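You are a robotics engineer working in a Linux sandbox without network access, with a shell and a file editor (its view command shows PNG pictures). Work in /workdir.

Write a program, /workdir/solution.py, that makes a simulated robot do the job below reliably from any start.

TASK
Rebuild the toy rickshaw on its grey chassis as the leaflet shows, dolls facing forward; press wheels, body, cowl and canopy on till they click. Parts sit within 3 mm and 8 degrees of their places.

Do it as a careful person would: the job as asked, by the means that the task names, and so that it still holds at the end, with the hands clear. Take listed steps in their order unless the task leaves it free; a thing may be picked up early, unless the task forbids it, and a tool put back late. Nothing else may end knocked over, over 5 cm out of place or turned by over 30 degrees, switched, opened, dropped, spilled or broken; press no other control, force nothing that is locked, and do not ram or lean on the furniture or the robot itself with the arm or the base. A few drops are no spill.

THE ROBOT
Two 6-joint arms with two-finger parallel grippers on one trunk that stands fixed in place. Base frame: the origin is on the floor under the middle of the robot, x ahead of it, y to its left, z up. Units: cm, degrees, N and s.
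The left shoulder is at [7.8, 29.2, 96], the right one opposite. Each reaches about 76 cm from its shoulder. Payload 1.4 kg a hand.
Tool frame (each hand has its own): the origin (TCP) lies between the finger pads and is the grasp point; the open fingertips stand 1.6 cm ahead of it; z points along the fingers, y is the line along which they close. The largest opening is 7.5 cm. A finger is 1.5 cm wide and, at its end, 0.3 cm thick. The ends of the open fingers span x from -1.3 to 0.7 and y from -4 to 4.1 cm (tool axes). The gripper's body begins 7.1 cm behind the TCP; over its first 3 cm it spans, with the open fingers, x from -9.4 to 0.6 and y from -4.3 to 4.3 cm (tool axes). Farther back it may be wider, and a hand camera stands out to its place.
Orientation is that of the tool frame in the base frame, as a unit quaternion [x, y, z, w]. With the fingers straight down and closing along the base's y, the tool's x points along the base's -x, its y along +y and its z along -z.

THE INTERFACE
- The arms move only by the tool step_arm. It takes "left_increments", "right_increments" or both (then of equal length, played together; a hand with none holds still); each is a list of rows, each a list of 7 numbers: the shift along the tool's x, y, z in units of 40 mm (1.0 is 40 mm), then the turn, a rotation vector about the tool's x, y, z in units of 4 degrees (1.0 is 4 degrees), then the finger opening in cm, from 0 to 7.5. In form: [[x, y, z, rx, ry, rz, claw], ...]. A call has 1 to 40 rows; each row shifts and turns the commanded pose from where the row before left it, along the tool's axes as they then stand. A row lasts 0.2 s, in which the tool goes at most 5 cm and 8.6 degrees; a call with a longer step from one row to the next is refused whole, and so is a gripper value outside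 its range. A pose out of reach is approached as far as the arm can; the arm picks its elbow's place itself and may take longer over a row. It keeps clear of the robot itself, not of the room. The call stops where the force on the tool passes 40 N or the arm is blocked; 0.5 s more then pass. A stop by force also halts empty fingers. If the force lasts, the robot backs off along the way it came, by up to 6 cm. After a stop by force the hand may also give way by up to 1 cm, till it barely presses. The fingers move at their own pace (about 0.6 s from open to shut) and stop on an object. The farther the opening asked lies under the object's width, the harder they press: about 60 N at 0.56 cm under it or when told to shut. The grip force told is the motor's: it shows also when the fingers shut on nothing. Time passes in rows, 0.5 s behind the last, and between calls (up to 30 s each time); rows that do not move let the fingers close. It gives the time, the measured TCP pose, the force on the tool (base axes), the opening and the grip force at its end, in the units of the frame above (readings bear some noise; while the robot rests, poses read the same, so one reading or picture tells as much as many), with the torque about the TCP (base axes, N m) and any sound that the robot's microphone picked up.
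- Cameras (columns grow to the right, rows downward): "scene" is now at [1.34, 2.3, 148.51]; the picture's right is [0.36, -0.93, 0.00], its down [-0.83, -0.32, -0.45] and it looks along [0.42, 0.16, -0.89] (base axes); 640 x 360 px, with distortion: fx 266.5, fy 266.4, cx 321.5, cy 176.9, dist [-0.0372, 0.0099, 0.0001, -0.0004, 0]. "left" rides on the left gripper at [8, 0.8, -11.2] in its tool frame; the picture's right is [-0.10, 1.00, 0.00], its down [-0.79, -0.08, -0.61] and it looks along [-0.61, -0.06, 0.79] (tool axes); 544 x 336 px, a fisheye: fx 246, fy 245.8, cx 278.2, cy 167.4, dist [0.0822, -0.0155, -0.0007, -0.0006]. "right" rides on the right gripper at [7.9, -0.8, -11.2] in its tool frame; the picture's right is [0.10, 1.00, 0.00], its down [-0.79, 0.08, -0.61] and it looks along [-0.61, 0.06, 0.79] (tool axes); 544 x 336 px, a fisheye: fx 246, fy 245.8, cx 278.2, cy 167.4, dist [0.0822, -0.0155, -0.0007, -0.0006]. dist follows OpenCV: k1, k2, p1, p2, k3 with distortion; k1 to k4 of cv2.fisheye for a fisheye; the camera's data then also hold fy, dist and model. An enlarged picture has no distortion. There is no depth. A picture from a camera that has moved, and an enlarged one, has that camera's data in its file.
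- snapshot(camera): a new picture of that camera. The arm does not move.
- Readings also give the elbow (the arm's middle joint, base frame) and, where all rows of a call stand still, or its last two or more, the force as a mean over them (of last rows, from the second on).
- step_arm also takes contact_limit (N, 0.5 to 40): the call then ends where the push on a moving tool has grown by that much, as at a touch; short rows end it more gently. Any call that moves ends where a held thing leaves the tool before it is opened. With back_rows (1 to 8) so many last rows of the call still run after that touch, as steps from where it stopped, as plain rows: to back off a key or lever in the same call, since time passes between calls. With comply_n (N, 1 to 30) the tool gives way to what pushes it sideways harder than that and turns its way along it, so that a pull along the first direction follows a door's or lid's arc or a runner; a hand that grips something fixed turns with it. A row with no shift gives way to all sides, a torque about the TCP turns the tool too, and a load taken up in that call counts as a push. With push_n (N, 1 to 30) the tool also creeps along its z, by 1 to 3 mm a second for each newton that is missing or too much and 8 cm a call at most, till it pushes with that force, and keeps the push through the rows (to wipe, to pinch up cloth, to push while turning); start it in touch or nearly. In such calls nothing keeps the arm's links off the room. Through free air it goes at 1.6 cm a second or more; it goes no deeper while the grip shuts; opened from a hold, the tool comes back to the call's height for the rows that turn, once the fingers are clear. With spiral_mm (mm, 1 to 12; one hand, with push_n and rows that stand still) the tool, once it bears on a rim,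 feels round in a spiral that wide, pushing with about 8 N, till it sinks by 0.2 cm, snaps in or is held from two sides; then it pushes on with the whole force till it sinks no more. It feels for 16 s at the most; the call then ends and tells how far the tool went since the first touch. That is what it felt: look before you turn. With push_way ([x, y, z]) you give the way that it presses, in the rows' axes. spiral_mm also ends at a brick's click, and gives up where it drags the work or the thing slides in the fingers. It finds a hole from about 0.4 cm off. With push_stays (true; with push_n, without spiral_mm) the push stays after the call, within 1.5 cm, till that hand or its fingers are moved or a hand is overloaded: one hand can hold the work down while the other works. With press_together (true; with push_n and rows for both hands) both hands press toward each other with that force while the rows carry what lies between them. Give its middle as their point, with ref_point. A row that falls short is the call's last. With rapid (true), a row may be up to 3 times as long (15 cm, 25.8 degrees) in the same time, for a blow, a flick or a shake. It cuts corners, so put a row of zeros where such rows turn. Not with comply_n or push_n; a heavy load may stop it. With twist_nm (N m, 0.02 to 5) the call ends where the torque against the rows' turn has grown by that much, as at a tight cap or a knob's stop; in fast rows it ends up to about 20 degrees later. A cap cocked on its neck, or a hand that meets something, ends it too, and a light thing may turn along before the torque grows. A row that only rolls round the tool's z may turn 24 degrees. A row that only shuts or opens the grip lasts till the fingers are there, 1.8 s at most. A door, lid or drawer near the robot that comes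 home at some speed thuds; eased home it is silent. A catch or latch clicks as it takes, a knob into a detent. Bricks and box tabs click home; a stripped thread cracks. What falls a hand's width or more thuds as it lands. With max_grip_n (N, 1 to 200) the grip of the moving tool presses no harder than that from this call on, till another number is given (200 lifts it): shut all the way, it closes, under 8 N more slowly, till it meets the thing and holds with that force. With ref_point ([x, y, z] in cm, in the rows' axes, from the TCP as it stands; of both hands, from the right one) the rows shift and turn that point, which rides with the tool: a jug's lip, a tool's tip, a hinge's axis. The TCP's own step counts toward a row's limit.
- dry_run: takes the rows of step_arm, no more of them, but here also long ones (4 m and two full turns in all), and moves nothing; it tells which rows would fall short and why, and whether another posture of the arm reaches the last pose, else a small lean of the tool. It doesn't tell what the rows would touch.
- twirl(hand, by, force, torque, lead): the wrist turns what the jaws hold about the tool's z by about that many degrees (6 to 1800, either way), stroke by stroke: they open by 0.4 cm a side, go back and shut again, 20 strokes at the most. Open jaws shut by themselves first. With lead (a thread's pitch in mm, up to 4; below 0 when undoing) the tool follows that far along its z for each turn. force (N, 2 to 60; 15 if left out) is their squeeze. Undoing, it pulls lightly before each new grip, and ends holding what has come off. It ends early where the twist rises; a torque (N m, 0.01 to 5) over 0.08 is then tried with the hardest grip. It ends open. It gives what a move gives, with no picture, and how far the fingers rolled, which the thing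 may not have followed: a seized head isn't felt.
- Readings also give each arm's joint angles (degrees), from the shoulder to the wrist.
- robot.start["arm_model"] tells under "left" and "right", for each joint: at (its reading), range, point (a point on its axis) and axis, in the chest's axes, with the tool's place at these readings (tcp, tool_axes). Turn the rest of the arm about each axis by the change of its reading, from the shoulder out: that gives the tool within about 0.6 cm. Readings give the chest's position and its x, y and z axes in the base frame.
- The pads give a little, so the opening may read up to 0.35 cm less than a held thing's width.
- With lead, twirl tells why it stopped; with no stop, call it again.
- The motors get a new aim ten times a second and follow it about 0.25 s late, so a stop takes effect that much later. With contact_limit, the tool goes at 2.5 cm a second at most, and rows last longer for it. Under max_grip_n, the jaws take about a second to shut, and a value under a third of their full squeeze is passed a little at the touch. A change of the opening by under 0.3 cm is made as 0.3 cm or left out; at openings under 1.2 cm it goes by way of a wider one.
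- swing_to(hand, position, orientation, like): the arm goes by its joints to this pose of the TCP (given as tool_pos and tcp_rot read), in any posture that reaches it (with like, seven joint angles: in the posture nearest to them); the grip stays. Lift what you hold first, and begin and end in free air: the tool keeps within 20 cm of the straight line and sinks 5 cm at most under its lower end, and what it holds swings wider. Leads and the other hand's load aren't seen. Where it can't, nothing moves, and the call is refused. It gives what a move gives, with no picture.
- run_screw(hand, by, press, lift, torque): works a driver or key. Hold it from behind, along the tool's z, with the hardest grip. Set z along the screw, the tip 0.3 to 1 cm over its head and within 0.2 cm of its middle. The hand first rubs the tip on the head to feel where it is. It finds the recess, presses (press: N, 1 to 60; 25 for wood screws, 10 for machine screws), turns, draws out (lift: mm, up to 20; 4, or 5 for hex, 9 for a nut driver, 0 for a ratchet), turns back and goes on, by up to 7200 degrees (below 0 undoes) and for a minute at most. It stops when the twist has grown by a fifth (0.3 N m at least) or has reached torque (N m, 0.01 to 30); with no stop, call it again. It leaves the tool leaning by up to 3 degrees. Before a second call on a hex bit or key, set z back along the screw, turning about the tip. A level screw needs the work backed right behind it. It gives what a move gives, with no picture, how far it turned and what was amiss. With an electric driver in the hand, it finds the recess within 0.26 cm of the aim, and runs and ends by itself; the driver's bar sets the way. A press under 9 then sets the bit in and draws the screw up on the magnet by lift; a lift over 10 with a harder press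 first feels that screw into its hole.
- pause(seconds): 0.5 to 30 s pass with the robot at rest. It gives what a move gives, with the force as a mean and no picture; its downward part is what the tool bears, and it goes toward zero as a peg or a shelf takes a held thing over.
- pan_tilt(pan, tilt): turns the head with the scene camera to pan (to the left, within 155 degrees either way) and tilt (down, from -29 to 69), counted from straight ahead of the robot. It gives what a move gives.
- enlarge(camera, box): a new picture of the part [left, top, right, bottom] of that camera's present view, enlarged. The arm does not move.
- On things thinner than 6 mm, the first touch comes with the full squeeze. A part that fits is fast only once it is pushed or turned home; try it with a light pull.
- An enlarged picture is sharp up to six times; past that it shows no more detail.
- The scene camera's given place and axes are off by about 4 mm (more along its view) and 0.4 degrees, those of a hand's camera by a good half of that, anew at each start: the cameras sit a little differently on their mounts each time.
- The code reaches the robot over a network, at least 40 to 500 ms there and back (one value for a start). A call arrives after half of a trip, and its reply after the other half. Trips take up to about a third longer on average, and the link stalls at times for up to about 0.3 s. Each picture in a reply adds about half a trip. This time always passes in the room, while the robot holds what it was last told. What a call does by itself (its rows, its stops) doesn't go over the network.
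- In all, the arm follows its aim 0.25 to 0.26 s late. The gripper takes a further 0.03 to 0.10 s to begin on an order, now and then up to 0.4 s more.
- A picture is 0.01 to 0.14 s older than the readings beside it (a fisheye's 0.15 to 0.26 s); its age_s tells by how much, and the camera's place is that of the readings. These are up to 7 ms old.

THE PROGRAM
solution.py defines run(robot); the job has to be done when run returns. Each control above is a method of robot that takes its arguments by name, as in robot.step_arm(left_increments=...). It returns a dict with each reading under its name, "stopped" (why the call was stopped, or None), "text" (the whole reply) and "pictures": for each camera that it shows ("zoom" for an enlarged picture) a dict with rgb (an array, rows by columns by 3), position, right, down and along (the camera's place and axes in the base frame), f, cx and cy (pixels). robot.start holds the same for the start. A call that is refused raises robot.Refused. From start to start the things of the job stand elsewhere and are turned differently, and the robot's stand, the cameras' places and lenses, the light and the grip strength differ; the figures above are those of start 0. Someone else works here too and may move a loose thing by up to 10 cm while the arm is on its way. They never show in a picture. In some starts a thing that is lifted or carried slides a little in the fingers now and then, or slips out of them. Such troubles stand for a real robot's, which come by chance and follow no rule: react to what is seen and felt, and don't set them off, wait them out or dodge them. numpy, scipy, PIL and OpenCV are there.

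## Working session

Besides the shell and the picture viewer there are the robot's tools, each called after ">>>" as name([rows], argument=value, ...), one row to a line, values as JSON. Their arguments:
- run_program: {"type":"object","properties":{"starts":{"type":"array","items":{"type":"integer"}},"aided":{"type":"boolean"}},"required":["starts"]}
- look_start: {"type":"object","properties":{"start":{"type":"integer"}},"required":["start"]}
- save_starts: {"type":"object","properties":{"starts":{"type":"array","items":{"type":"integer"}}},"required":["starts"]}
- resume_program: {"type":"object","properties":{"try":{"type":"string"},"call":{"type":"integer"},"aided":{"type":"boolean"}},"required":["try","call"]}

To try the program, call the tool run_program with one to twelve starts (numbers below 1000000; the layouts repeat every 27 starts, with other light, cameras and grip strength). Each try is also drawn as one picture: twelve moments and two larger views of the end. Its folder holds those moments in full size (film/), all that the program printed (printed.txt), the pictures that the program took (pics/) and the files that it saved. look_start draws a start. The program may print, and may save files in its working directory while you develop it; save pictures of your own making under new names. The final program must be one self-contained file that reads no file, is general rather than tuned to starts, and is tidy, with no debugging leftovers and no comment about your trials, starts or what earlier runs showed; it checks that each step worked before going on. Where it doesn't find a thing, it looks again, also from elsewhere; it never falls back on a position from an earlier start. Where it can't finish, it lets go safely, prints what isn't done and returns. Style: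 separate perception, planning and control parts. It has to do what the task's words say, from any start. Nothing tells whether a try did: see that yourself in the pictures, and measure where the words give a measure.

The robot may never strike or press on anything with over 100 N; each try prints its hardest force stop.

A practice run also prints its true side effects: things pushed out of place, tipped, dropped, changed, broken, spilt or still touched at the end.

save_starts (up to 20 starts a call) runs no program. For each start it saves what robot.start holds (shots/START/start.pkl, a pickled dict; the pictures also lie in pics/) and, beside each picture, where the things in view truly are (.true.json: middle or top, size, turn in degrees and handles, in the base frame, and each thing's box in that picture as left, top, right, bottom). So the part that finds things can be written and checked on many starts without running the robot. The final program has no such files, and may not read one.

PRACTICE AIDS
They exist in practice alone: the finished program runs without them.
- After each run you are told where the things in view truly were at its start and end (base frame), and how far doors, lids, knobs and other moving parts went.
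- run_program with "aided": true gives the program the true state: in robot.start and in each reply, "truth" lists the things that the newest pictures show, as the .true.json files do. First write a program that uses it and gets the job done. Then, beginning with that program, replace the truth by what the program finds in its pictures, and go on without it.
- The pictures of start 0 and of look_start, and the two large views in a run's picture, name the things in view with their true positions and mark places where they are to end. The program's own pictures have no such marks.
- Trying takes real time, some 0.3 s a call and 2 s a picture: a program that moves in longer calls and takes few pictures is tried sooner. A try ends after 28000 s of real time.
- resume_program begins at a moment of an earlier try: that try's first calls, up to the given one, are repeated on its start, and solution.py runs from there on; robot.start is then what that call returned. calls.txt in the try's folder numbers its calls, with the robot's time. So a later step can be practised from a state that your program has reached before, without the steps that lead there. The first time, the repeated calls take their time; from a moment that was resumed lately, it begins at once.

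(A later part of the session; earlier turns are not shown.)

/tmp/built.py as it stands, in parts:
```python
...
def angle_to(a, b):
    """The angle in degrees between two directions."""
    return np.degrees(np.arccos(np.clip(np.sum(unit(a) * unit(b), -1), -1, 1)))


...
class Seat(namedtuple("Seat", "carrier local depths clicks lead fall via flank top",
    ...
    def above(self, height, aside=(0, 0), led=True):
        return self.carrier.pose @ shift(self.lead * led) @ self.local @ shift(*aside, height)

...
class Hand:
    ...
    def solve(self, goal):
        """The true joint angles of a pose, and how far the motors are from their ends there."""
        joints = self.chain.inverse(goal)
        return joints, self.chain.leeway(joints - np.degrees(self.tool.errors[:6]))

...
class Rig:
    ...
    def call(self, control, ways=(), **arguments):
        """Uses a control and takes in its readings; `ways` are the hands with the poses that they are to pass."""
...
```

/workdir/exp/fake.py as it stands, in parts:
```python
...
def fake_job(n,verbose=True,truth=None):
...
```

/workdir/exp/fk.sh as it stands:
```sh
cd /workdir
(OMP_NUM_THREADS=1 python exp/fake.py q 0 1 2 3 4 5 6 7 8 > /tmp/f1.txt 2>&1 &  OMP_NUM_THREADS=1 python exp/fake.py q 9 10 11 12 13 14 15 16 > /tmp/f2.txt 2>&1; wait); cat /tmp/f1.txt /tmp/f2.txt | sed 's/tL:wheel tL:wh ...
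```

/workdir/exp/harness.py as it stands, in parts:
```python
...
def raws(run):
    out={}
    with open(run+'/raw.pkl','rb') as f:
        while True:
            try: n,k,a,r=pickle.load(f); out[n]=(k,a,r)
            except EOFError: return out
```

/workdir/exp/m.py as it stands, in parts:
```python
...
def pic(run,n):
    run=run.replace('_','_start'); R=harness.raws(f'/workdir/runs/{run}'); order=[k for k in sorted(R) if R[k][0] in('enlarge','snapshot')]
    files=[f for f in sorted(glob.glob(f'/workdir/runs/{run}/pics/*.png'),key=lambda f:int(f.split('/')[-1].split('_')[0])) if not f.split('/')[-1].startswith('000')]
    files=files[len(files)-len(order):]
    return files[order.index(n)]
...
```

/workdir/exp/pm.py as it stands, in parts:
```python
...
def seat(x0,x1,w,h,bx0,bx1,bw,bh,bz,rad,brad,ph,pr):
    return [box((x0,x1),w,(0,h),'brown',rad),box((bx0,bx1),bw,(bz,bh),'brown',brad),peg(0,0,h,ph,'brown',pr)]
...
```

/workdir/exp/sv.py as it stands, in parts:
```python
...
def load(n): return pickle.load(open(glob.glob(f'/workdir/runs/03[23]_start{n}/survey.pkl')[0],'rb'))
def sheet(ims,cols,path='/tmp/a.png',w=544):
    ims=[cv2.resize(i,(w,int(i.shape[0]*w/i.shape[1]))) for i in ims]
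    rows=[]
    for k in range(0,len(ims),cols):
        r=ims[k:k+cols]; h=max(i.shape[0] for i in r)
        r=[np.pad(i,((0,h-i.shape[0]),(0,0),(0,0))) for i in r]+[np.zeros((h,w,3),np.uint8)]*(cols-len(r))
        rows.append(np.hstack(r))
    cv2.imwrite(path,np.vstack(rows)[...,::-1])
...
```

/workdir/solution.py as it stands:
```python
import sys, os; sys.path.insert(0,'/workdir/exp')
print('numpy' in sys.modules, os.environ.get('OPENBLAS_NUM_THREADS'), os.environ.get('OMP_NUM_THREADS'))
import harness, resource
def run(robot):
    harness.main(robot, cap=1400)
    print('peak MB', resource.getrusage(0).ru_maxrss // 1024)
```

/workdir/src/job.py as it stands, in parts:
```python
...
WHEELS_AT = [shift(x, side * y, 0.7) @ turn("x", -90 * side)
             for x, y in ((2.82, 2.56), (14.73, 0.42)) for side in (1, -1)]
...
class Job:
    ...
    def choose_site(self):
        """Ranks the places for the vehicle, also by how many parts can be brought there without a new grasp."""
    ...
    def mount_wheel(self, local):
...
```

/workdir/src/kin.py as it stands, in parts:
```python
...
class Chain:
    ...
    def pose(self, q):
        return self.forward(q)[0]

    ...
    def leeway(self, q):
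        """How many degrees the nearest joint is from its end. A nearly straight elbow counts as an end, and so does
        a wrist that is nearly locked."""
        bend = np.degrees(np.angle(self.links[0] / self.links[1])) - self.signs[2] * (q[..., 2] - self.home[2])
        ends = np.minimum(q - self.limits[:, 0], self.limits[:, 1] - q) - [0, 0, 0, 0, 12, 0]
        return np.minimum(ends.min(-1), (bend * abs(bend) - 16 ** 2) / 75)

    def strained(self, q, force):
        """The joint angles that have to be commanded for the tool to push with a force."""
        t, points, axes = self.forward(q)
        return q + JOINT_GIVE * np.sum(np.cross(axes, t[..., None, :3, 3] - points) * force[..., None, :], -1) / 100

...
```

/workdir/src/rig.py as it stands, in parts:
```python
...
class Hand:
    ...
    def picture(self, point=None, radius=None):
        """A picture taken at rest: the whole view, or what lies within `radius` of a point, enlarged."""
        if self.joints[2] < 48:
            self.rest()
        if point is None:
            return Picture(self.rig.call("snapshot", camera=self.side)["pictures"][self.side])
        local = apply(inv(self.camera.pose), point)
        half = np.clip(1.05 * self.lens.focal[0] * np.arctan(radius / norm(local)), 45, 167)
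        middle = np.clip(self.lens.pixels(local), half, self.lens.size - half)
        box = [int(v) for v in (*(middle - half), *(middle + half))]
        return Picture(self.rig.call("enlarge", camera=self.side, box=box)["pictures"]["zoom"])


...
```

```bash
cd /workdir; cat exp/fake.py | head -80; ls runs/047_start67/*.pkl
```

```text
"""kinematic stand-in for the robot: rows are followed exactly, no pictures"""
import sys,pickle,json,time
sys.path.insert(0,'/workdir/src'); sys.path.insert(0,'/workdir/exp')
from job import *
from scipy.spatial import Delaunay
np.set_printoptions(precision=2,suppress=True,linewidth=200)
NAMES={'rickshaw chassis':'chassis','rear bench':'bench','passenger doll':'passenger','driver seat':'seat','driver doll':'driver','handlebar':'handlebar','toy suitcase':'suitcase',
 'rickshaw wheel':'wheel','rear body':'body','front cowl':'cowl','rickshaw canopy':'canopy','white parts tray':'white','cream parts tray':'cream'}
def true_pose(t,shape):
    T=shift(*t['centre'])@turn('z',t['yaw'])
    if t['tilt']>60: T=T@turn('y',90)
    return T@shift(*-shape.middle)
def layout(s):
    T={}
    for c in ('left','right','scene'):
        for t in json.load(open(f'/workdir/shots/{s}/pics/000_{c}.true.json'))['things']: T[(t['name'],tuple(t['centre']))]=t
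    T=list(T.values()); names=[t['name'] for t in T]; Z=list(layout(0)) if s else T
    def rel(a,b):
        A,B=[[t for t in Z if t['name']==n][0] for n in (a,b)]; mine=[t for t in T if t['name']==b][0]
        c=apply(shift(*mine['centre'])@turn('z',mine['yaw']-B['yaw']),np.array(A['centre'])-B['centre']); T.append(dict(A,centre=c,yaw=A['yaw']+mine['yaw']-B['yaw']))
    if 'cream parts tray' not in names: rel('cream parts tray','rear body')
    if 'white parts tray' not in names: rel('white parts tray','front cowl')
    if names.count('rickshaw wheel')<4:
        T=[t for t in T if t['name']!='rickshaw wheel']; B=[t for t in Z if t['name']=='rear body'][0]; mine=[t for t in T if t['name']=='rear body'][0]
        for A in Z:
            if A['name']=='rickshaw wheel': T.append(dict(A,centre=apply(shift(*mine['centre'])@turn('z',mine['yaw']-B['yaw']),np.array(A['centre'])-B['centre'])))
    if 'handlebar' not in names: rel('handlebar','front cowl')
    return T
def inform(job,truth,cm=(.15,.15,.05),deg=(.3,.3,2),strip=12):
    rig=job.rig; wheels=list(job.wheels); trays=[]; rig.fences=[]
    for t in truth:
        n=NAMES.get(t['name'])
        if n is None: continue
        th=wheels.pop() if n=='wheel' else job.parts[n] if n in job.parts else Thing(rig,n,TRAY)
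        if th.shape is TRAY: trays.append(th)
        th.place(rig.table,inv(rig.table.pose)@true_pose(t,th.shape),spread(cm,deg)); th.found=True
        if n=='white': white=th
    back=max(23.8,*[apply(inv(white.pose),p.middle)[1]+9.65+2 for p in job.parts.values() if p.found and abs(apply(inv(white.pose),p.middle)[0])<18])
    L=Thing(rig,'leaflet',LEAFLET); L.place(rig.table,shift(z=-white.local[2,3])@white.local@shift(0,back,0)@turn('z',90),spread(0,0)); L.found=True
    for t in truth:
        if 'leaflet' in t['name']: L.place(rig.table,shift(*t['centre'][:2],0)@turn('z',t['yaw']+90),spread(0,0))
    rig.belief.tell(None,rig.table,shift(0,0,74),.02,1)
    g=GROUND
    c=np.vstack([apply(t.pose,[(a*20,b,0) for a in(-1,1) for b in(-11-strip,15)])[:,:2] for t in trays]); E=ConvexHull(c).equations
    rig.ground=np.minimum(-(g@E[:,:2].T+E[:,2]).max(-1),g[...,0]-16)
class Fake:
    def __init__(s,n):
        s.start=pickle.load(open(f'/workdir/shots/{n}/start.pkl','rb')); s.r=dict(s.start); s.Refused=KeyError; s.ch={k:Chain(s.start,k) for k in('left','right')}; s.clock=0; s.n=0; s.pics=0
        s.T={k:s.ch[k].pose(np.array(s.r[k+'_joint angles'])[JOINTS]) for k in s.ch}; s.want=0; s.push=0
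    def pause(s,**a): return s.r
    def step_arm(s,**a):
        s.n+=1; s.r['heard']=None
        for k in s.ch:
            rows=a.get(k+'_increments')
            if rows:
                for r in rows:
                    assert norm(np.array(r[:3]))*4<5 and norm(np.array(r[3:6]))*4<8.6 and 0<=r[6]<=7.5
                    s.T[k]=s.T[k]@pose(np.array(r[:3])*4,rot(np.radians(r[3:6])*4))
                    l=s.ch[k].leeway(s.ch[k].inverse(s.T[k]))
                    if l<-1: print('  !! leeway',k,round(l,1),s.ch[k].inverse(s.T[k]))
                h=[h for h in s.rig.hands if h.side==k][0]
                s.r[k+'_width']=r[6] if r[6]>0 else s.r[k+'_width'] if h.load else s.want-.09
                dt=.2*len(rows)+.6
            q=np.zeros(7); q[JOINTS]=s.ch[k].inverse(s.T[k])
            s.r.update({k+'_tool_pos':s.T[k][:3,3],k+'_tcp_rot':Rotation.from_matrix(s.T[k][:3,:3]).as_quat(),k+'_joint angles':q,k+'_contact_force':[0,0,0]})
        s.clock+=dt; s.r['stopped']=None; s.r['text']=''; return s.r
def fake_job(n,verbose=True,truth=None):
    robot=Fake(n); job=Job(robot); robot.rig=job.rig; del job.rig.things[-4:]; inform(job,truth or layout(n)); W=job.worker; job.log=[]
    def measure(hand,things,*a,**k): robot.pics+=1; return [True]*len(things)
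    job.eyes.measure=measure; job.eyes.take_in=job.eyes.verify=lambda *a:True; Hand.picture=lambda *a:None; job.scout.face=lambda *a:None
    ci=W.close_in
    def close_in(thing,step): robot.want=step.width; ci(thing,step)
    W.close_in=close_in
    def push_home(h,g,seat,*a):
        h.move(seat.pose@g); job.rig.clicks+=seat.clicks; return True
    ls=W.look_at_seat
    def look_at_seat(h,th,seat):
        if not th.holder: th.local=seat.local
        return ls(h,th,seat)
    W.look_at_seat=look_at_seat
runs/047_start67/looks.pkl
runs/047_start67/raw.pkl
runs/047_start67/state_0.pkl
runs/047_start67/state_102.pkl
runs/047_start67/state_1023.pkl
runs/047_start67/state_1091.pkl
runs/047_start67/state_1137.pkl
runs/047_start67/state_1226.pkl
runs/047_start67/state_297.pkl
runs/047_start67/state_532.pkl
runs/047_start67/state_601.pkl
runs/047_start67/state_641.pkl
runs/047_start67/state_667.pkl
runs/047_start67/state_728.pkl
runs/047_start67/state_774.pkl
runs/047_start67/state_788.pkl
runs/047_start67/state_841.pkl
runs/047_start67/state_881.pkl
runs/047_start67/state_916.pkl
runs/047_start67/state_985.pkl
runs/047_start67/views.pkl
```

```bash
cd /workdir; sed -n 80,140p exp/fake.py; cat > /tmp/fs.py <<'EOF'
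import sys; sys.path.insert(0,'/workdir/exp')
import fake, job as J, plan as P, numpy as np
from fake import *
old=P.meeting
for push in (0,25):
  out=[]
  for n in map(int,sys.argv[1:]):
    try:
        r=fake_job(n,False); j=r if isinstance(r,Job) else [x for x in r if isinstance(x,Job)][0]
    except Exception as e: raise
    J.SNAP_FORCE=push
    ins=j.worker.insert
    def insert(th,seat):
        h,p=seat.carrier.holder,th.holder; ax=seat.pose[:3,2]
        qp=p.solve(seat.above(.5)@inv(th.local))[0]
        out.append((n,h.chain.leeway(h.joints),h.chain.leeway(h.chain.strained(h.joints,25*ax)),p.chain.leeway(qp),p.chain.leeway(p.chain.strained(qp,-25*ax)),angle_to(ax,UP)))
        ins(th,seat)
    j.worker.insert=insert
    j.choose_site()
    for k in range(4):
        for t in range(3):
            try: j.mount_wheel(WHEELS_AT[k]); break
            except Trouble as e: print(e)
  print(push); print(np.round(out).astype(int).T)
EOF
(OMP_NUM_THREADS=1 timeout 550 python /tmp/fs.py 13 5 7 10 > /tmp/g1.txt 2>&1 & OMP_NUM_THREADS=1 timeout 550 python /tmp/fs.py 12 11 3 4 > /tmp/g2.txt 2>&1; wait); cat /tmp/g1.txt /tmp/g2.txt
```

```text
    W.look_at_seat=look_at_seat
    vw=W.view
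    def view(*a,**k):
        r=vw(*a,**k); job.log+=['NOVIEW']*(not r); return r
    W.view=view
    W.push_home=push_home
    for k in('take','put','hand_over'):
        def f(thing,step,k=k,g=getattr(W,k)):
            job.log.append(f'{k[0]}{step.hand.side[0].upper()}:{thing.name}')
            if verbose: print('  ',k,thing.name,step.hand.side,'w',step.width,'at',apply(step.grasp,(0,0,1)),'z',step.grasp[:3,2],'x',step.grasp[:3,0],'' if step.place is None else step.place[:3,3])
            return g(thing,step)
        setattr(W,k,f)
    return robot,job
def why(job,th):
    rig=job.rig; G=grasps_of(th.shape); G=G._replace(pose=th.free_spin()@G.pose)
    for h in rig.hands:
        c=visit_costs(h,th.shape,G,th.pose[None])[0]; ok=np.flatnonzero(np.isfinite(c)); print(' ',h.side,'reachable',len(ok),'of',len(c))
        if not len(ok): continue
        tools=th.pose@G.pose[ok]; sp=arm_spheres(h,tools,h.solve(tools)[0],G.width[ok]+SPARE)
        gaps={o.name:o.shape.gap(o.pose,sp) for o in rig.things if o.found and o is not th}; m=np.min(list(gaps.values()),0)
        for i in np.argsort(-m)[:6]: print('    w',G.width[ok[i]],'z',tools[i,:3,2],'x',tools[i,:3,0],f'c {c[ok[i]]+G.cost[ok[i]]:.1f}',{k:round(float(v[i]),2) for k,v in gaps.items() if v[i]<.7})
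if __name__=='__main__':
    for n in map(int,sys.argv[2:]):
        t0=time.time(); robot,job=fake_job(n,sys.argv[1]=='v'); job.choose_site(); err=''
        try:
            for w in WHEELS_AT: job.mount_wheel(w)
            job.station()
            for m in MOUNTS: job.mount(m)
            job.finish()
        except Trouble as e: err='TROUBLE '+str(e)
        print(n,job.rig.site[:2,3],round(heading(job.chassis.pose[:3,0])),f'mem {__import__("resource").getrusage(0).ru_maxrss//1000} cpu {time.time()-t0:.0f} sim {robot.clock:.0f} calls {robot.n} pics {robot.pics}',' '.join(job.log),err,flush=True)
0
[[13 13 13 13  5  5  5  5  7  7  7  7 10 10 10 10]
 [14 29 18 21 23 19 31 16 37 10 16 20 24 13 17 21]
 [16 14 10  5 23 10 26  8 26  2  8  5 17  6  9  5]
 [24 34 34 25 19 24 39 34 34 39 32 21 32 16 34 25]
 [26 34 30 25 19 28 38 36 34 41 30 21 36 16 30 25]
 [43 39 42 36 30 20 18 18 39 26 42 35 22 44 42 34]]
25
[[13 13 13 13  5  5  5  5  7  7  7  7 10 10 10 10]
 [14 29 18 21 23 19 31 16 37 27 16 20 24 13 17 21]
 [16 14 10  5 23 10 26  8 26 19  8  5 17  6  9  5]
 [24 34 34 25 19 24 39 34 34  8 32 21 32 16 34 25]
 [26 34 30 25 19 28 38 36 34  8 30 21 36 16 30 25]
 [43 39 42 36 30 20 18 18 39 25 42 35 22 44 42 34]]
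0
[[12 12 12 12 11 11 11 11  3  3  3  3  4  4  4  4]
 [33 13 14 27 29 18 15 25 30  9 25 24 33 21 21 23]
 [27  4  6 25 23 11 -1  9 22  1 14 17 34  1  3 20]
 [25 28 27 20 38 23 37 18 34 31 49 35 27 31 33 32]
 [24 31 31 20 40 23 40 17 38 36 51 34 27 31 37 33]
 [22 16 20 33 20 44  6 44 25 15 26 30 27 13  6 30]]
25
[[12 12 12 12 11 11 11 11  3  3  3  3  4  4  4  4]
 [33 15 14 27 29 18 27 25 30 13 25 24 33 20 21 23]
 [27  7  6 25 23 11 20  9 22  6 14 17 34  9  3 20]
 [25 25 27 20 38 23 26 18 34 24 49 35 27 32 33 32]
 [24 29 31 20 40 23 26 17 38 27 51 34 27 36 37 33]
 [22 36 20 33 20 44 42 44 25 31 26 30 27 20  6 30]]
```

```bash
cd /workdir; awk '/CP mount_wheel_1|mount_wheel_1/{f=1} f{print; n++} n>45{exit}' runs/047_start66/log.txt | cut -c1-200; python - <<'EOF'
import sys; sys.path.insert(0,'/workdir/exp')
import harness as H, numpy as np
R=H.raws('/workdir/runs/047_start66')
for n in range(110,124):
    k,a,r=R[n]
    if k=='step_arm': print(n,len(a.get('left_increments',[])),a.get('contact_limit'),np.round(np.sum(a.get('left_increments',[[0]*7]),0)[:3]*4,2),r['left_tool_pos'],r['left_contact_force'],r['left_width'],str(r.get('stopped'))[:150])
EOF
```

```text
CHECKPOINT mount_wheel_1 call 109 clock 177.1 cpu 89
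  take 109 chassis left w 5.0 at [8.45 0.   0.15] z [-0.31  0.   -0.95] x [-0.95  0.    0.31] 
    see 111 l chassis  ag 0.90 ext 51 sur 1.3 [ 0.03  0.2   0.1   0.38  0.49 -0.27]
    see 113 l chassis  ag 0.88 ext 51 sur 0.6 [ 0.03 -0.    0.01  0.14  0.13  0.  ]
    BLOCKED 115 left [ 0.04  0.12 -0.34  0.04  0.04  0.07] [ 1.3 -0.3  2.1]
PRINT 116 Trying to mount wheel 1: the chassis was not gripped as planned
CHECKPOINT mount_wheel_1 call 116 clock 206.5 cpu 90
  COMPARE 116 map [-0.6  0.4 -0. ] 1.3 driver [-0.  -0.2 -0. ] y67 t0; tray [-0.1  4.3 -0. ] y0 t0; LOST
  take 116 chassis left w 5.0 at [10.05  0.    0.15] z [-0.31  0.   -0.95] x [-0.95  0.    0.31] 
    see 118 l chassis  ag 0.89 ext 38 sur 0.4 [ 0.    0.01 -0.06  2.12  0.47 -0.06]
    see 120 l chassis  ag 0.91 ext 39 sur 0.4 [ 0.   -0.02  0.02  0.13  0.06  0.05]
   STOP 121 stopped in row 4 (left hand): the force on the tool changed by as much as was asked; the commanded pose now lies on the row's line, as far along as th
    BLOCKED 122 left [ 0.17  0.04 -0.42 -0.66  0.09  0.23] [-0.9  1.5  2. ]
PRINT 123 Trying to mount wheel 1: the chassis was not gripped as planned
CHECKPOINT mount_wheel_1 call 123 clock 217.3 cpu 91
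    view 125 left True [ 48.54  23.28 114.94]
  LOOK 126 left [52.    5.   75.04] cpu 91
    trace leaflet 0.64 0.12 0.08 0.08
    trace tray 0.18 0.12 0.12 0.07
    see 127 l canopy  ag 0.80 0.83 0.83 ext 54 sur 0.9 [-0.06  0.1   0.01 -0.21  0.06  0.37]
    see 128 l cowl  ag 0.98 ext 23 sur 0.8 [-0.04  0.03 -0.02  0.04  0.14  0.  ]
    see 129 l driver  ag 0.88 ext 18 sur 0.6 [-0.04 -0.01 -0.04  0.11  0.09  0.25]
    see 130 l handlebar  ag 0.98 ext 11 sur 0.5 [ 0.02 -0.01  0.03 -0.1   0.07  0.01]
    proof 131 chassis OK 87/91 82/89 81/65 81/68 79/40 ext 5.5 TRUE
    FOUND 131 chassis [53.06  8.6  74.8 ] z [-0.01 -0.01  1.  ]
    trace tray 0.18 0.13 0.12 0.07
   lost level 74.02
    view 132 left True [ 32.8   31.44 114.98]
  LOOK 133 left [47.   43.   75.02] cpu 98
    trace leaflet 0.05 0.04 0.00 0.00
    trace tray 0.42 0.22 0.17 0.14
    see 134 l body  ag 0.86 ext 49 sur 1.0 [-0.04 -0.09 -0.07 -0.11  0.07  0.12]
    see 135 l bench  ag 0.96 ext 16 sur 0.8 [ 0.02 -0.02  0.02 -0.08  0.14 -0.02]
    see 136 l wheel  ag 0.99 ext 11 sur 0.4 [-0.01  0.01  0.   -0.01 -0.02 -0.05]
    see 137 l wheel  ag 0.95 ext 13 sur 0.4 [-0.   -0.    0.01  0.11 -0.04  0.01]
    see 138 l wheel  ag 0.94 ext 13 sur 0.5 [ 0.    0.   -0.    0.05 -0.03 -0.  ]
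    see 139 l passenger  ag 0.93 ext 15 sur 0.6 [ 0.01 -0.01  0.02 -0.1  -0.04 -0.2 ]
   lost level 74.04
    view 140 right True [ 35.32 -20.8  118.86]
  LOOK 141 right [ 36.   -17.    75.04] cpu 103
    trace leaflet 0.10 0.09 0.09 0.09
    trace tray 0.43 0.30 0.25 0.25
    FOUND 141 tray [ 47.36 -17.11  74.87] z [-0.01  0.01  1.  ]
    see 142 r canopy  ag 0.78 0.78 0.78 ext 43 sur 1.3 [ 0.04  0.04 -0.01  0.13 -0.03  0.01]
    see 143 r cowl  ag 0.89 ext 30 sur 0.5 [ 0.   -0.02 -0.04  0.   -0.09  0.05]
    see 144 r seat  ag 0.99 ext 13 sur 0.6 [-0.01 -0.02  0.04  0.08 -0.04  0.07]
110 26 None [-18.68 -14.54  27.11] [53.32, 11.73, 78.3] [-0.8, -0.5, 0.6] 7.42 None
112 4 10 [0.1  0.38 0.82] [53.11, 11.39, 77.64] [-1.3, 0.6, -0.3] 6.02 None
114 5 8 [-0.08  0.09  2.07] [52.87, 10.81, 75.93] [-1.1, 2.0, 4.1] 6.02 None
115 1 None [ 0.03  0.11 -0.26] [52.85, 10.82, 76.01] [1.3, -0.3, 2.1] 6.02 None
116 7 None [-0.03  0.04 -4.55] [52.79, 12.37, 80.15] [0.7, 0.7, -0.3] 6.02 None
117 4 None [-1.51 -0.38  1.15] [53.15, 13.46, 78.79] [0.4, -0.1, 0.6] 7.42 None
119 4 10 [0.03 0.11 1.37] [52.97, 13.02, 77.44] [0.4, 0.2, 0.3] 6.02 None
121 4 8 [ 0.02 -0.1   1.93] [52.99, 12.41, 76.12] [-1.7, 0.1, 0.0] 6.02 stopped in row 4 (left hand): the force on the tool changed by as much as was asked; the commanded pose now lies on the row's line, as far along as th
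122 1 None [0.2  0.09 0.16] [52.96, 12.31, 76.09] [-0.9, 1.5, 2.0] 6.02 None
123 7 None [-0.03  0.05 -4.56] [53.08, 13.63, 80.0] [0.8, 0.3, -0.5] 6.02 None
```

```bash
cd /workdir; bash exp/fk.sh 2>&1 | cut -c1-150 | grep -c "is built"; cat /tmp/f1.txt /tmp/f2.txt | grep -v "is built" | cut -c1-110; python exp/build.py /workdir/solution.py; wc solution.py; awk 'length>120' solution.py | wc -l; python -c "import solution"; head -40 solution.py; tail -12 solution.py
```

```text
17
0 [34. 14.] 0 mem 228 cpu 31 sim 458 calls 259 pics 121 tR:chassis tL:wheel tL:wheel pR:chassis tR:chassis tL:
1 [42.  1.] -180 mem 239 cpu 34 sim 550 calls 319 pics 130 tR:chassis tL:wheel tL:wheel pR:chassis tR:chassis 
2 [39. 16.] 0 mem 254 cpu 21 sim 467 calls 267 pics 121 tL:chassis pL:chassis tR:chassis tL:wheel tL:wheel pR:
3 [47.  5.] 180 mem 256 cpu 26 sim 494 calls 287 pics 124 tR:chassis tL:wheel tL:wheel pR:chassis tR:chassis t
4 [36. 14.] 0 mem 269 cpu 23 sim 471 calls 266 pics 121 tL:chassis pL:chassis tR:chassis tL:wheel tL:wheel pR:
5 [43. 13.] -180 mem 274 cpu 32 sim 551 calls 323 pics 130 tR:chassis tL:wheel tL:wheel pR:chassis tR:chassis 
6 [34.  8.] 160 mem 288 cpu 35 sim 473 calls 261 pics 121 tR:chassis tL:wheel tL:wheel pR:chassis tR:chassis t
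7 [39.  3.] -180 mem 288 cpu 25 sim 466 calls 265 pics 121 tR:chassis tL:wheel tL:wheel pR:chassis tR:chassis 
8 [39. 12.] -160 mem 290 cpu 25 sim 467 calls 267 pics 121 tL:chassis pL:chassis tR:chassis tL:wheel tL:wheel 
9 [37.  6.] 180 mem 221 cpu 24 sim 439 calls 250 pics 118 tL:chassis pL:chassis tR:chassis tL:wheel tL:wheel p
10 [37.  2.] -180 mem 238 cpu 23 sim 442 calls 250 pics 118 tL:chassis pL:chassis tR:chassis tL:wheel tL:wheel
11 [33.  6.] -180 mem 253 cpu 26 sim 464 calls 267 pics 121 tL:chassis pL:chassis tR:chassis tL:wheel tL:wheel
12 [38.  8.] -180 mem 256 cpu 22 sim 447 calls 250 pics 118 tL:chassis pL:chassis tR:chassis tL:wheel tL:wheel
13 [38.  5.] 160 mem 271 cpu 20 sim 423 calls 234 pics 115 tR:chassis tL:wheel tL:wheel pR:chassis tR:chassis 
14 [40. -0.] 160 mem 276 cpu 30 sim 473 calls 267 pics 121 tR:chassis tL:wheel tL:wheel pR:chassis tR:chassis 
15 [42. 10.] -180 mem 280 cpu 30 sim 586 calls 337 pics 133 tL:chassis pL:chassis tR:chassis tL:wheel tL:wheel
16 [34.  7.] -180 mem 283 cpu 29 sim 457 calls 262 pics 121 tR:chassis tL:wheel tL:wheel pR:chassis tR:chassis
3390 lines 120
UNDEFINED axis top
UNDEFINED x top
UNDEFINED z top
UNDEFINED back top
UNDEFINED colour top
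UNDEFINED spots top
UNDEFINED y top
UNDEFINED side top
UNDEFINED roll top
UNDEFINED tilt top
UNDEFINED azimuth top
UNDEFINED spin top
UNDEFINED dip top
unused []
  3389  21623 184007 solution.py
0
"""Builds the toy rickshaw on its chassis, in the order of its leaflet.

The hands' cameras find every part by fitting a model of its shape to their pictures. One Kalman filter holds the poses
of the things together with the errors of the arms, so a part is always placed relative to its seat as that is seen.
One hand holds the chassis while the other presses the wheels on. Then the vehicle is stood on the table, and for each
further part one hand mounts it while the other watches. Each step is checked by sight, force or sound; after a mishap
the robot looks around again and repeats what is undone.

Lengths are in cm, angles in degrees and forces in N. A pose is a 4 x 4 matrix.
"""
import functools
import itertools
from collections import Counter, namedtuple

import cv2
import numpy as np
from numpy.lib.stride_tricks import sliding_window_view
from scipy.ndimage import gaussian_filter, gaussian_filter1d, grey_dilation, maximum_filter1d
from scipy.spatial import ConvexHull, cKDTree
from scipy.spatial.distance import cdist
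from scipy.spatial.transform import Rotation


# ----------------------------------------------------------------------------------------------------------------------
# Models: geometry and the arms
# ----------------------------------------------------------------------------------------------------------------------

SKEW = np.array([np.cross(np.eye(3), axis) for axis in np.eye(3)]).reshape(3, 9)
UP = np.array([0.0, 0.0, 1.0])


def norm(v):
    return np.linalg.norm(v, axis=-1)


def unit(v):
    v = np.asarray(v, float)
    return v / (norm(v)[..., None] + 1e-12)


            thing.place(seat.carrier, seat.local, spread(0.04, (0.7, 0.7, 5)))
            thing.found = True
            views = self.views_of(thing, [hand for hand in self.rig.hands if self.scout.peer(hand, thing)])
            thing.found = bool(self.verify(thing, views, name in UNSTEADY))
            if name == "handlebar" and views and not (self.is_mounted(name) or self.is_askew(name)):
                thing.place(seat.carrier, seat.local, spread(0.04, 0.7))
                thing.found = self.eyes.find_moved(views, thing, BAR_LEANINGS, spread(0.12, (7, 7, 12)))


def run(robot):
    cv2.setNumThreads(1)
    Job(robot).run()
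```

>>> run_program(starts=[68,69,70,81,82], aided=false)

```text
start 68: the program ran to its end; ended at 2407 s after 2108 calls; force stops 0; side effects: none; picture: runs/048_start68/film.png
truly, at the start (base frame, cm): rickshaw chassis middle [40.7, 1.8, 75.0], turned -96.0 degrees; rear bench middle [55.6, 31.2, 76.4], turned -85.0 degrees; passenger doll middle [56.3, 23.3, 76.4], turned -85.0 degrees; driver seat middle [44.2, -16.7, 76.0], turned -99.0 degrees; driver doll middle [46.0, -31.8, 76.4], turned -9.0 degrees; handlebar middle [57.0, -28.6, 74.9], turned 101.0 degrees; toy suitcase middle [44.0, -36.2, 75.2], turned -156.0 degrees; rickshaw wheel middle [44.6, 41.8, 74.9], turned -85.0 degrees; rickshaw wheel middle [45.2, 34.8, 74.9], turned -85.0 degrees; rickshaw wheel middle [45.8, 27.8, 74.9], turned -85.0 degrees; rickshaw wheel middle [46.5, 20.8, 74.9], turned -85.0 degrees; rear body middle [54.7, 40.8, 76.0], turned -85.0 degrees; front cowl middle [54.1, -19.5, 75.7], turned -99.0 degrees; rickshaw canopy middle [51.7, -34.9, 77.6], turned -99.0 degrees; white parts tray middle [47.7, -28.5, 74.8], turned -99.0 degrees; cream parts tray middle [51.3, 31.8, 74.7], turned -85.0 degrees
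truly, at the end (base frame, cm): rickshaw chassis middle [44.4, 5.1, 75.4], turned -165.0 degrees; rear bench middle [55.6, 31.2, 76.4], turned -85.0 degrees; passenger doll middle [56.3, 23.3, 76.4], turned -85.0 degrees; driver seat middle [44.2, -16.7, 76.0], turned -99.0 degrees; driver doll middle [46.0, -31.8, 76.4], turned -9.0 degrees; handlebar middle [57.0, -28.6, 74.9], turned 101.0 degrees; toy suitcase middle [44.0, -36.2, 75.2], turned -156.0 degrees; rickshaw wheel middle [37.3, 4.3, 75.7], turned 15.0 degrees; rickshaw wheel middle [37.8, 2.4, 75.7], turned -167.0 degrees; rickshaw wheel middle [48.2, 9.3, 75.7], turned 15.0 degrees; rickshaw wheel middle [49.8, 3.4, 75.7], turned -165.0 degrees; rear body middle [34.8, -6.8, 75.6], turned -138.0 degrees; front cowl middle [54.1, -19.5, 75.7], turned -99.0 degrees; rickshaw canopy middle [51.7, -34.9, 77.6], turned -99.0 degrees; white parts tray middle [47.7, -28.5, 74.8], turned -99.0 degrees; cream parts tray middle [51.3, 31.8, 74.7], turned -85.0 degrees
Trying to mount wheel 2: the wheel is not where it was
Trying to mount wheel 3: the wheel is not where it was
Trying to mount the body: the body does not go home
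Trying to mount the body: the body does not go home
Trying to mount the body: the body does not go home
Trying to mount the body: the body does not go home
Trying to mount the body: the body does not go home
Trying to mount the body: the body does not go home
Not done: mount the body, mount the cowl, mount the seat, mount the bench, mount the handlebar, mount the driver, mount the passenger, mount the canopy, mount the suitcase

start 69: the program ran to its end; ended at 1929 s after 1198 calls; force stops 0; side effects: none; picture: runs/048_start69/film.png
truly, at the start (base frame, cm): rickshaw chassis middle [49.6, 18.3, 75.0], turned -14.0 degrees; rear bench middle [60.6, 44.4, 76.4], turned -81.0 degrees; passenger doll middle [61.8, 36.5, 76.4], turned -81.0 degrees; driver seat middle [47.6, -3.0, 76.0], turned -92.0 degrees; driver doll middle [60.6, -10.5, 76.4], turned 57.0 degrees; handlebar middle [44.9, -20.7, 75.7], turned -61.0 degrees; toy suitcase middle [50.4, -21.5, 75.2], turned -119.0 degrees; rickshaw wheel middle [49.0, 54.2, 74.9], turned -81.0 degrees; rickshaw wheel middle [50.1, 47.3, 74.9], turned -81.0 degrees; rickshaw wheel middle [51.1, 40.4, 74.9], turned -81.0 degrees; rickshaw wheel middle [52.2, 33.5, 74.9], turned -81.0 degrees; rear body middle [59.2, 53.9, 76.0], turned -81.0 degrees; front cowl middle [57.7, -4.6, 75.7], turned -92.0 degrees; rickshaw canopy middle [57.1, -20.4, 77.6], turned 88.0 degrees; cream parts tray middle [56.3, 44.7, 74.7], turned -81.0 degrees; white parts tray middle [52.5, -14.3, 74.8], turned -92.0 degrees
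truly, at the end (base frame, cm): rickshaw chassis middle [44.6, 10.5, 76.0], turned -179.0 degrees; rear bench middle [50.3, 10.6, 79.1], turned -179.0 degrees; passenger doll middle [61.8, 36.5, 76.4], turned -81.0 degrees; driver seat middle [43.5, 10.4, 77.8], turned -178.0 degrees; driver doll middle [60.6, -10.5, 76.4], turned 57.0 degrees; handlebar middle [43.9, 11.7, 78.9], turned -173.0 degrees; toy suitcase middle [50.4, -21.5, 75.2], turned -119.0 degrees; rickshaw wheel middle [37.6, 11.3, 75.7], turned 1.0 degrees; rickshaw wheel middle [37.6, 9.4, 75.7], turned 1.0 degrees; rickshaw wheel middle [49.3, 13.7, 75.7], turned 1.0 degrees; rickshaw wheel middle [49.5, 7.5, 75.7], turned 1.0 degrees; rear body middle [48.8, 10.6, 77.8], turned -179.0 degrees; front cowl middle [39.1, 10.4, 77.6], turned -179.0 degrees; rickshaw canopy middle [57.1, -20.4, 77.6], turned 88.0 degrees; cream parts tray middle [56.3, 44.7, 74.7], turned -81.0 degrees; white parts tray middle [52.5, -14.3, 74.8], turned -92.0 degrees
Trying to mount the handlebar: the handlebar does not sit right
Trying to mount the handlebar: the handlebar is not where it was
Trying to mount the handlebar: the handlebar is not found
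Trying to mount the handlebar: the handlebar is not found
Trying to mount the handlebar: the handlebar is not found
Trying to mount the handlebar: the handlebar is not found
Trying to mount the handlebar: the handlebar is not found
Not done: mount the handlebar, mount the driver, mount the passenger, mount the canopy, mount the suitcase

start 70: the program ran to its end; ended at 1164 s after 839 calls; force stops 0; side effects: none; picture: runs/048_start70/film.png
truly, at the start (base frame, cm): rickshaw chassis middle [47.8, 7.0, 75.0], turned 69.0 degrees; rear bench middle [48.2, 32.5, 76.4], turned -98.0 degrees; passenger doll middle [47.2, 24.6, 76.4], turned -98.0 degrees; driver seat middle [37.6, -8.1, 76.0], turned -88.0 degrees; driver doll middle [36.4, -18.6, 76.4], turned 73.0 degrees; toy suitcase middle [42.3, -32.3, 75.2], turned -161.0 degrees; rickshaw wheel middle [39.8, 45.2, 74.9], turned -98.0 degrees; rickshaw wheel middle [38.9, 38.3, 74.9], turned -98.0 degrees; rickshaw wheel middle [38.0, 31.4, 74.9], turned -98.0 degrees; rickshaw wheel middle [37.0, 24.4, 74.9], turned -98.0 degrees; rear body middle [49.5, 42.1, 76.0], turned -98.0 degrees; front cowl middle [47.8, -9.0, 75.7], turned -88.0 degrees; rickshaw canopy middle [48.3, -24.6, 77.6], turned -88.0 degrees; white parts tray middle [43.1, -19.0, 74.8], turned -88.0 degrees; cream parts tray middle [44.2, 34.1, 74.7], turned -98.0 degrees; rickshaw leaflet middle [67.4, -16.4, 87.3], turned -86.0 degrees
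truly, at the end (base frame, cm): rickshaw chassis middle [35.3, 6.0, 76.0], turned -179.0 degrees; rear bench middle [41.0, 6.2, 79.1], turned -179.0 degrees; passenger doll middle [40.6, 6.2, 80.4], turned -178.0 degrees; driver seat middle [34.2, 6.0, 77.8], turned -179.0 degrees; driver doll middle [34.0, 5.9, 80.2], turned -177.0 degrees; handlebar middle [31.9, 5.9, 79.4], turned -179.0 degrees; toy suitcase middle [38.4, 6.1, 85.3], turned 1.0 degrees; rickshaw wheel middle [28.2, 6.8, 75.7], turned 1.0 degrees; rickshaw wheel middle [28.3, 4.8, 75.7], turned 1.0 degrees; rickshaw wheel middle [40.0, 9.2, 75.7], turned -179.0 degrees; rickshaw wheel middle [40.1, 3.0, 75.7], turned 1.0 degrees; rear body middle [39.5, 6.1, 77.8], turned -179.0 degrees; front cowl middle [29.8, 5.9, 77.6], turned -179.0 degrees; rickshaw canopy middle [36.6, 6.0, 82.1], turned -179.0 degrees; cream parts tray middle [44.2, 34.1, 74.7], turned -98.0 degrees; white parts tray middle [43.1, -19.0, 74.8], turned -88.0 degrees
The rickshaw is built.

start 81: the program ran to its end; ended at 1082 s after 827 calls; force stops 0; side effects: none; picture: runs/048_start81/film.png
truly, at the start (base frame, cm): rickshaw chassis middle [34.5, 14.9, 75.0], turned -17.0 degrees; rear bench middle [48.3, 48.0, 76.4], turned -82.0 degrees; passenger doll middle [49.4, 40.1, 76.4], turned -82.0 degrees; driver seat middle [39.2, 0.0, 76.0], turned -91.0 degrees; driver doll middle [34.2, -22.9, 76.4], turned 77.0 degrees; handlebar middle [52.2, -5.8, 74.9], turned -90.0 degrees; toy suitcase middle [43.1, -23.0, 75.2], turned 90.0 degrees; rickshaw wheel middle [36.7, 57.9, 74.9], turned -82.0 degrees; rickshaw wheel middle [37.7, 51.0, 74.9], turned -82.0 degrees; rickshaw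 wheel middle [38.7, 44.0, 74.9], turned -82.0 degrees; rickshaw wheel middle [39.8, 37.1, 74.9], turned -82.0 degrees; rear body middle [46.9, 57.5, 76.0], turned -82.0 degrees; front cowl middle [49.4, -1.5, 75.7], turned -91.0 degrees; rickshaw canopy middle [49.1, -17.0, 77.6], turned -91.0 degrees; white parts tray middle [44.2, -11.2, 74.8], turned -91.0 degrees; cream parts tray middle [44.0, 48.3, 74.7], turned -82.0 degrees
truly, at the end (base frame, cm): rickshaw chassis middle [34.8, 13.7, 76.0], turned -176.0 degrees; rear bench middle [40.4, 14.1, 79.1], turned -176.0 degrees; passenger doll middle [40.1, 14.0, 80.4], turned -176.0 degrees; driver seat middle [33.8, 13.6, 77.8], turned -176.0 degrees; driver doll middle [33.7, 13.6, 80.2], turned -176.0 degrees; handlebar middle [31.4, 13.4, 79.4], turned 4.0 degrees; toy suitcase middle [37.9, 13.9, 85.3], turned 4.0 degrees; rickshaw wheel middle [27.8, 14.2, 75.7], turned 4.0 degrees; rickshaw wheel middle [27.9, 12.2, 75.7], turned 4.0 degrees; rickshaw wheel middle [39.4, 17.0, 75.7], turned -176.0 degrees; rickshaw wheel middle [39.8, 10.9, 75.7], turned 4.0 degrees; rear body middle [39.0, 13.9, 77.8], turned -176.0 degrees; front cowl middle [29.4, 13.3, 77.6], turned -176.0 degrees; rickshaw canopy middle [36.2, 13.8, 82.1], turned -177.0 degrees; cream parts tray middle [44.0, 48.3, 74.7], turned -82.0 degrees; white parts tray middle [44.2, -11.2, 74.8], turned -91.0 degrees
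The rickshaw is built.

start 82: the program ran to its end; ended at 1058 s after 806 calls; force stops 0; side effects: none; picture: runs/048_start82/film.png
truly, at the start (base frame, cm): rickshaw chassis middle [43.3, 0.7, 75.0], turned -69.0 degrees; rear bench middle [59.9, 30.2, 76.4], turned -72.0 degrees; passenger doll middle [62.4, 22.6, 76.4], turned -72.0 degrees; driver seat middle [47.8, -14.9, 76.0], turned -93.0 degrees; driver doll middle [51.7, -25.6, 76.4], turned 43.0 degrees; handlebar middle [66.3, -20.1, 74.5], turned -92.0 degrees; toy suitcase middle [44.3, -32.2, 75.2], turned 169.0 degrees; rickshaw wheel middle [46.8, 38.1, 74.9], turned -72.0 degrees; rickshaw wheel middle [49.0, 31.4, 74.9], turned -72.0 degrees; rickshaw wheel middle [51.2, 24.8, 74.9], turned -72.0 degrees; rickshaw wheel middle [53.4, 18.1, 74.9], turned -72.0 degrees; rear body middle [56.9, 39.4, 76.0], turned -72.0 degrees; front cowl middle [57.9, -16.7, 75.7], turned -93.0 degrees; rickshaw canopy middle [57.2, -32.2, 77.6], turned -93.0 degrees; cream parts tray middle [55.6, 29.9, 74.7], turned -72.0 degrees; white parts tray middle [52.4, -26.3, 74.8], turned -93.0 degrees
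truly, at the end (base frame, cm): rickshaw chassis middle [44.0, 2.6, 76.0], turned -21.0 degrees; rear bench middle [38.7, 4.7, 79.1], turned -21.0 degrees; passenger doll middle [39.1, 4.6, 80.4], turned -22.0 degrees; driver seat middle [45.1, 2.2, 77.8], turned -21.0 degrees; driver doll middle [45.2, 2.2, 80.2], turned -21.0 degrees; handlebar middle [47.3, 1.4, 79.4], turned 158.0 degrees; toy suitcase middle [41.1, 3.6, 85.3], turned 159.0 degrees; rickshaw wheel middle [50.2, -0.9, 75.7], turned 159.0 degrees; rickshaw wheel middle [50.9, 1.0, 75.7], turned 159.0 degrees; rickshaw wheel middle [38.5, 1.4, 75.7], turned 159.0 degrees; rickshaw wheel middle [40.7, 7.2, 75.7], turned 159.0 degrees; rear body middle [40.1, 4.1, 77.8], turned -21.0 degrees; front cowl middle [49.1, 0.6, 77.6], turned -22.0 degrees; rickshaw canopy middle [42.8, 3.1, 82.1], turned -21.0 degrees; cream parts tray middle [55.6, 29.9, 74.7], turned -72.0 degrees; white parts tray middle [52.4, -26.3, 74.8], turned -93.0 degrees
The rickshaw is built.
```

View /workdir/runs/048_start68/film.png

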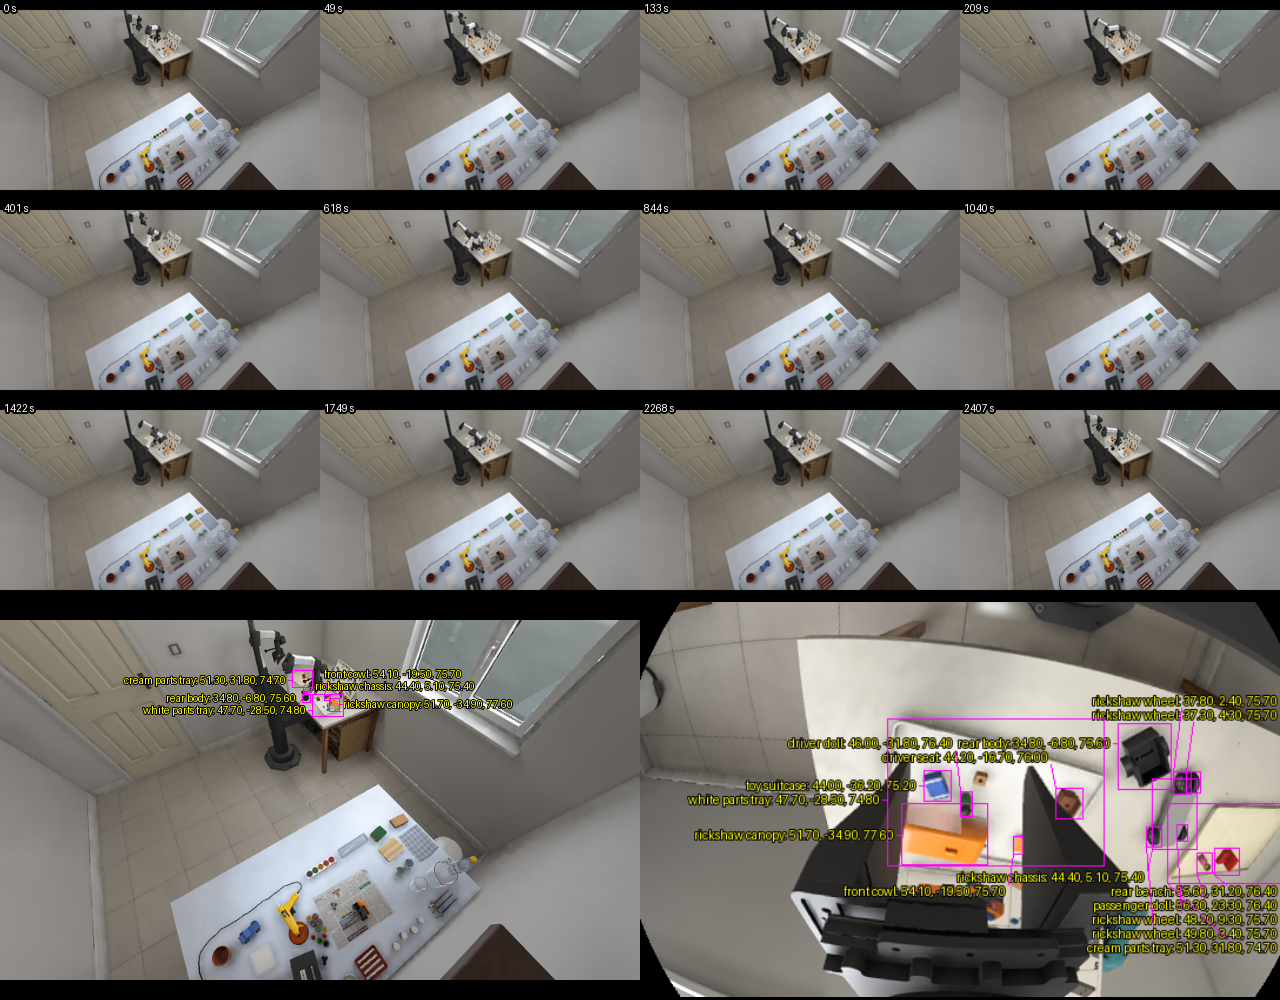

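```bash
cd /workdir; ls runs/048_start68 | head; head -c 1500 runs/048_start68/calls.txt; ls runs/048_start68/pics | wc -l
```

```text
calls.txt
film
film.png
pics
printed.txt
solution.py
1 0.1 s enlarge
2 0.3 s enlarge
3 5.0 s step_arm
4 5.1 s enlarge
5 9.3 s enlarge
6 10.7 s enlarge
7 11.7 s enlarge
8 14.1 s enlarge
9 16.7 s enlarge
10 17.2 s enlarge
11 17.8 s enlarge
12 18.6 s enlarge
13 19.7 s enlarge
14 20.2 s enlarge
15 20.9 s enlarge
16 21.5 s enlarge
17 22.9 s enlarge
18 24.3 s enlarge
19 25.1 s enlarge
20 25.8 s enlarge
21 26.5 s enlarge
22 27.4 s enlarge
23 32.5 s step_arm
24 32.6 s enlarge
25 37.3 s enlarge
26 38.3 s enlarge
27 39.0 s enlarge
28 40.1 s enlarge
29 41.8 s enlarge
30 43.3 s enlarge
31 44.3 s enlarge
32 45.3 s enlarge
33 46.2 s enlarge
34 46.8 s enlarge
35 47.8 s enlarge
36 48.8 s enlarge
37 56.6 s step_arm
38 56.7 s enlarge
39 60.3 s enlarge
40 60.7 s enlarge
41 63.0 s enlarge
42 63.2 s enlarge
43 63.4 s enlarge
44 63.6 s enlarge
45 63.9 s enlarge
46 64.1 s enlarge
47 65.1 s enlarge
48 66.5 s enlarge
49 67.3 s enlarge
50 72.5 s step_arm
51 72.6 s enlarge
52 76.5 s enlarge
53 76.9 s enlarge
54 77.1 s enlarge
55 78.6 s enlarge
56 78.8 s enlarge
57 79.5 s enlarge
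58 79.7 s enlarge
59 80.0 s enlarge
60 81.4 s enlarge
61 81.5 s enlarge
62 82.3 s enlarge
63 82.5 s enlarge
64 83.1 s enlarge
65 84.1 s enlarge
66 85.1 s enlarge
67 85.7 s enlarge
68 86.8 s enlarge
69 88.6 s enlarge
70 90.8 s enlarge
71 91.5 s enlarge
72 92.2 s enlarge
73 93.1 s enlarge
74 93.7 s enlarge
75 98.4 s step_arm
76 98.5 s enlarge
77 102.4 s enlarge
78 102.7 s enlarge
79 102.9 s enlarge
80 104.6 s enlarge
81 104.8 s enlarge
82 105.7 s enlarge
83 106.5 s enlarge
84 107.11386
```

```bash
cd /workdir; cat > exp/pc.py <<'EOF'
"""pc.py RUN_START cols width call... (a-b[/step] = all pictures in a range) -> /tmp/a.png ; works for runs without harness"""
import sys,glob,cv2,numpy as np
run='/workdir/runs/'+sys.argv[1].replace('_','_start'); cols,w=int(sys.argv[2]),int(sys.argv[3])
L=[l.split() for l in open(run+'/calls.txt')]; calls=[(int(l[0]),l[1]) for l in L if l[3] in('enlarge','snapshot')]
fs=sorted((f for f in glob.glob(f'{run}/pics/*.png') if '/000_' not in f),key=lambda f:int(f.split('/')[-1].split('_')[0]))
F={c:(f,t) for (c,t),f in zip(calls[::-1],fs[::-1])}; want=[]
for a in sys.argv[4:]:
    if '-' in a:
        r,_,st=a.partition('/'); lo,hi=map(int,r.split('-')); want+=sorted(c for c in F if lo<=c<=hi)[::int(st or 1)]
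    else: want.append(int(a))
ims=[]
for c in want:
    im=cv2.imread(F[c][0]); im=(255*(im/255.)**.75).astype(np.uint8)[::-1,::-1]; k=w/max(im.shape[:2]); im=cv2.resize(im,None,fx=k,fy=k,interpolation=cv2.INTER_AREA); im=np.pad(im,((0,w-im.shape[0]),(0,w-im.shape[1]),(0,0)))
    cv2.putText(im,f'{c} {float(F[c][1]):.0f}s',(2,13),0,.45,(0,0,255),1); ims.append(im)
ims+=[ims[0]*0]*(-len(ims)%cols); cv2.imwrite('/tmp/a.png',np.vstack([np.hstack(ims[i:i+cols]) for i in range(0,len(ims),cols)])); print(len(want),len(F),len(fs))
EOF
python exp/pc.py 048_68 8 190 100-560/3
```

```text
67 690 690
```

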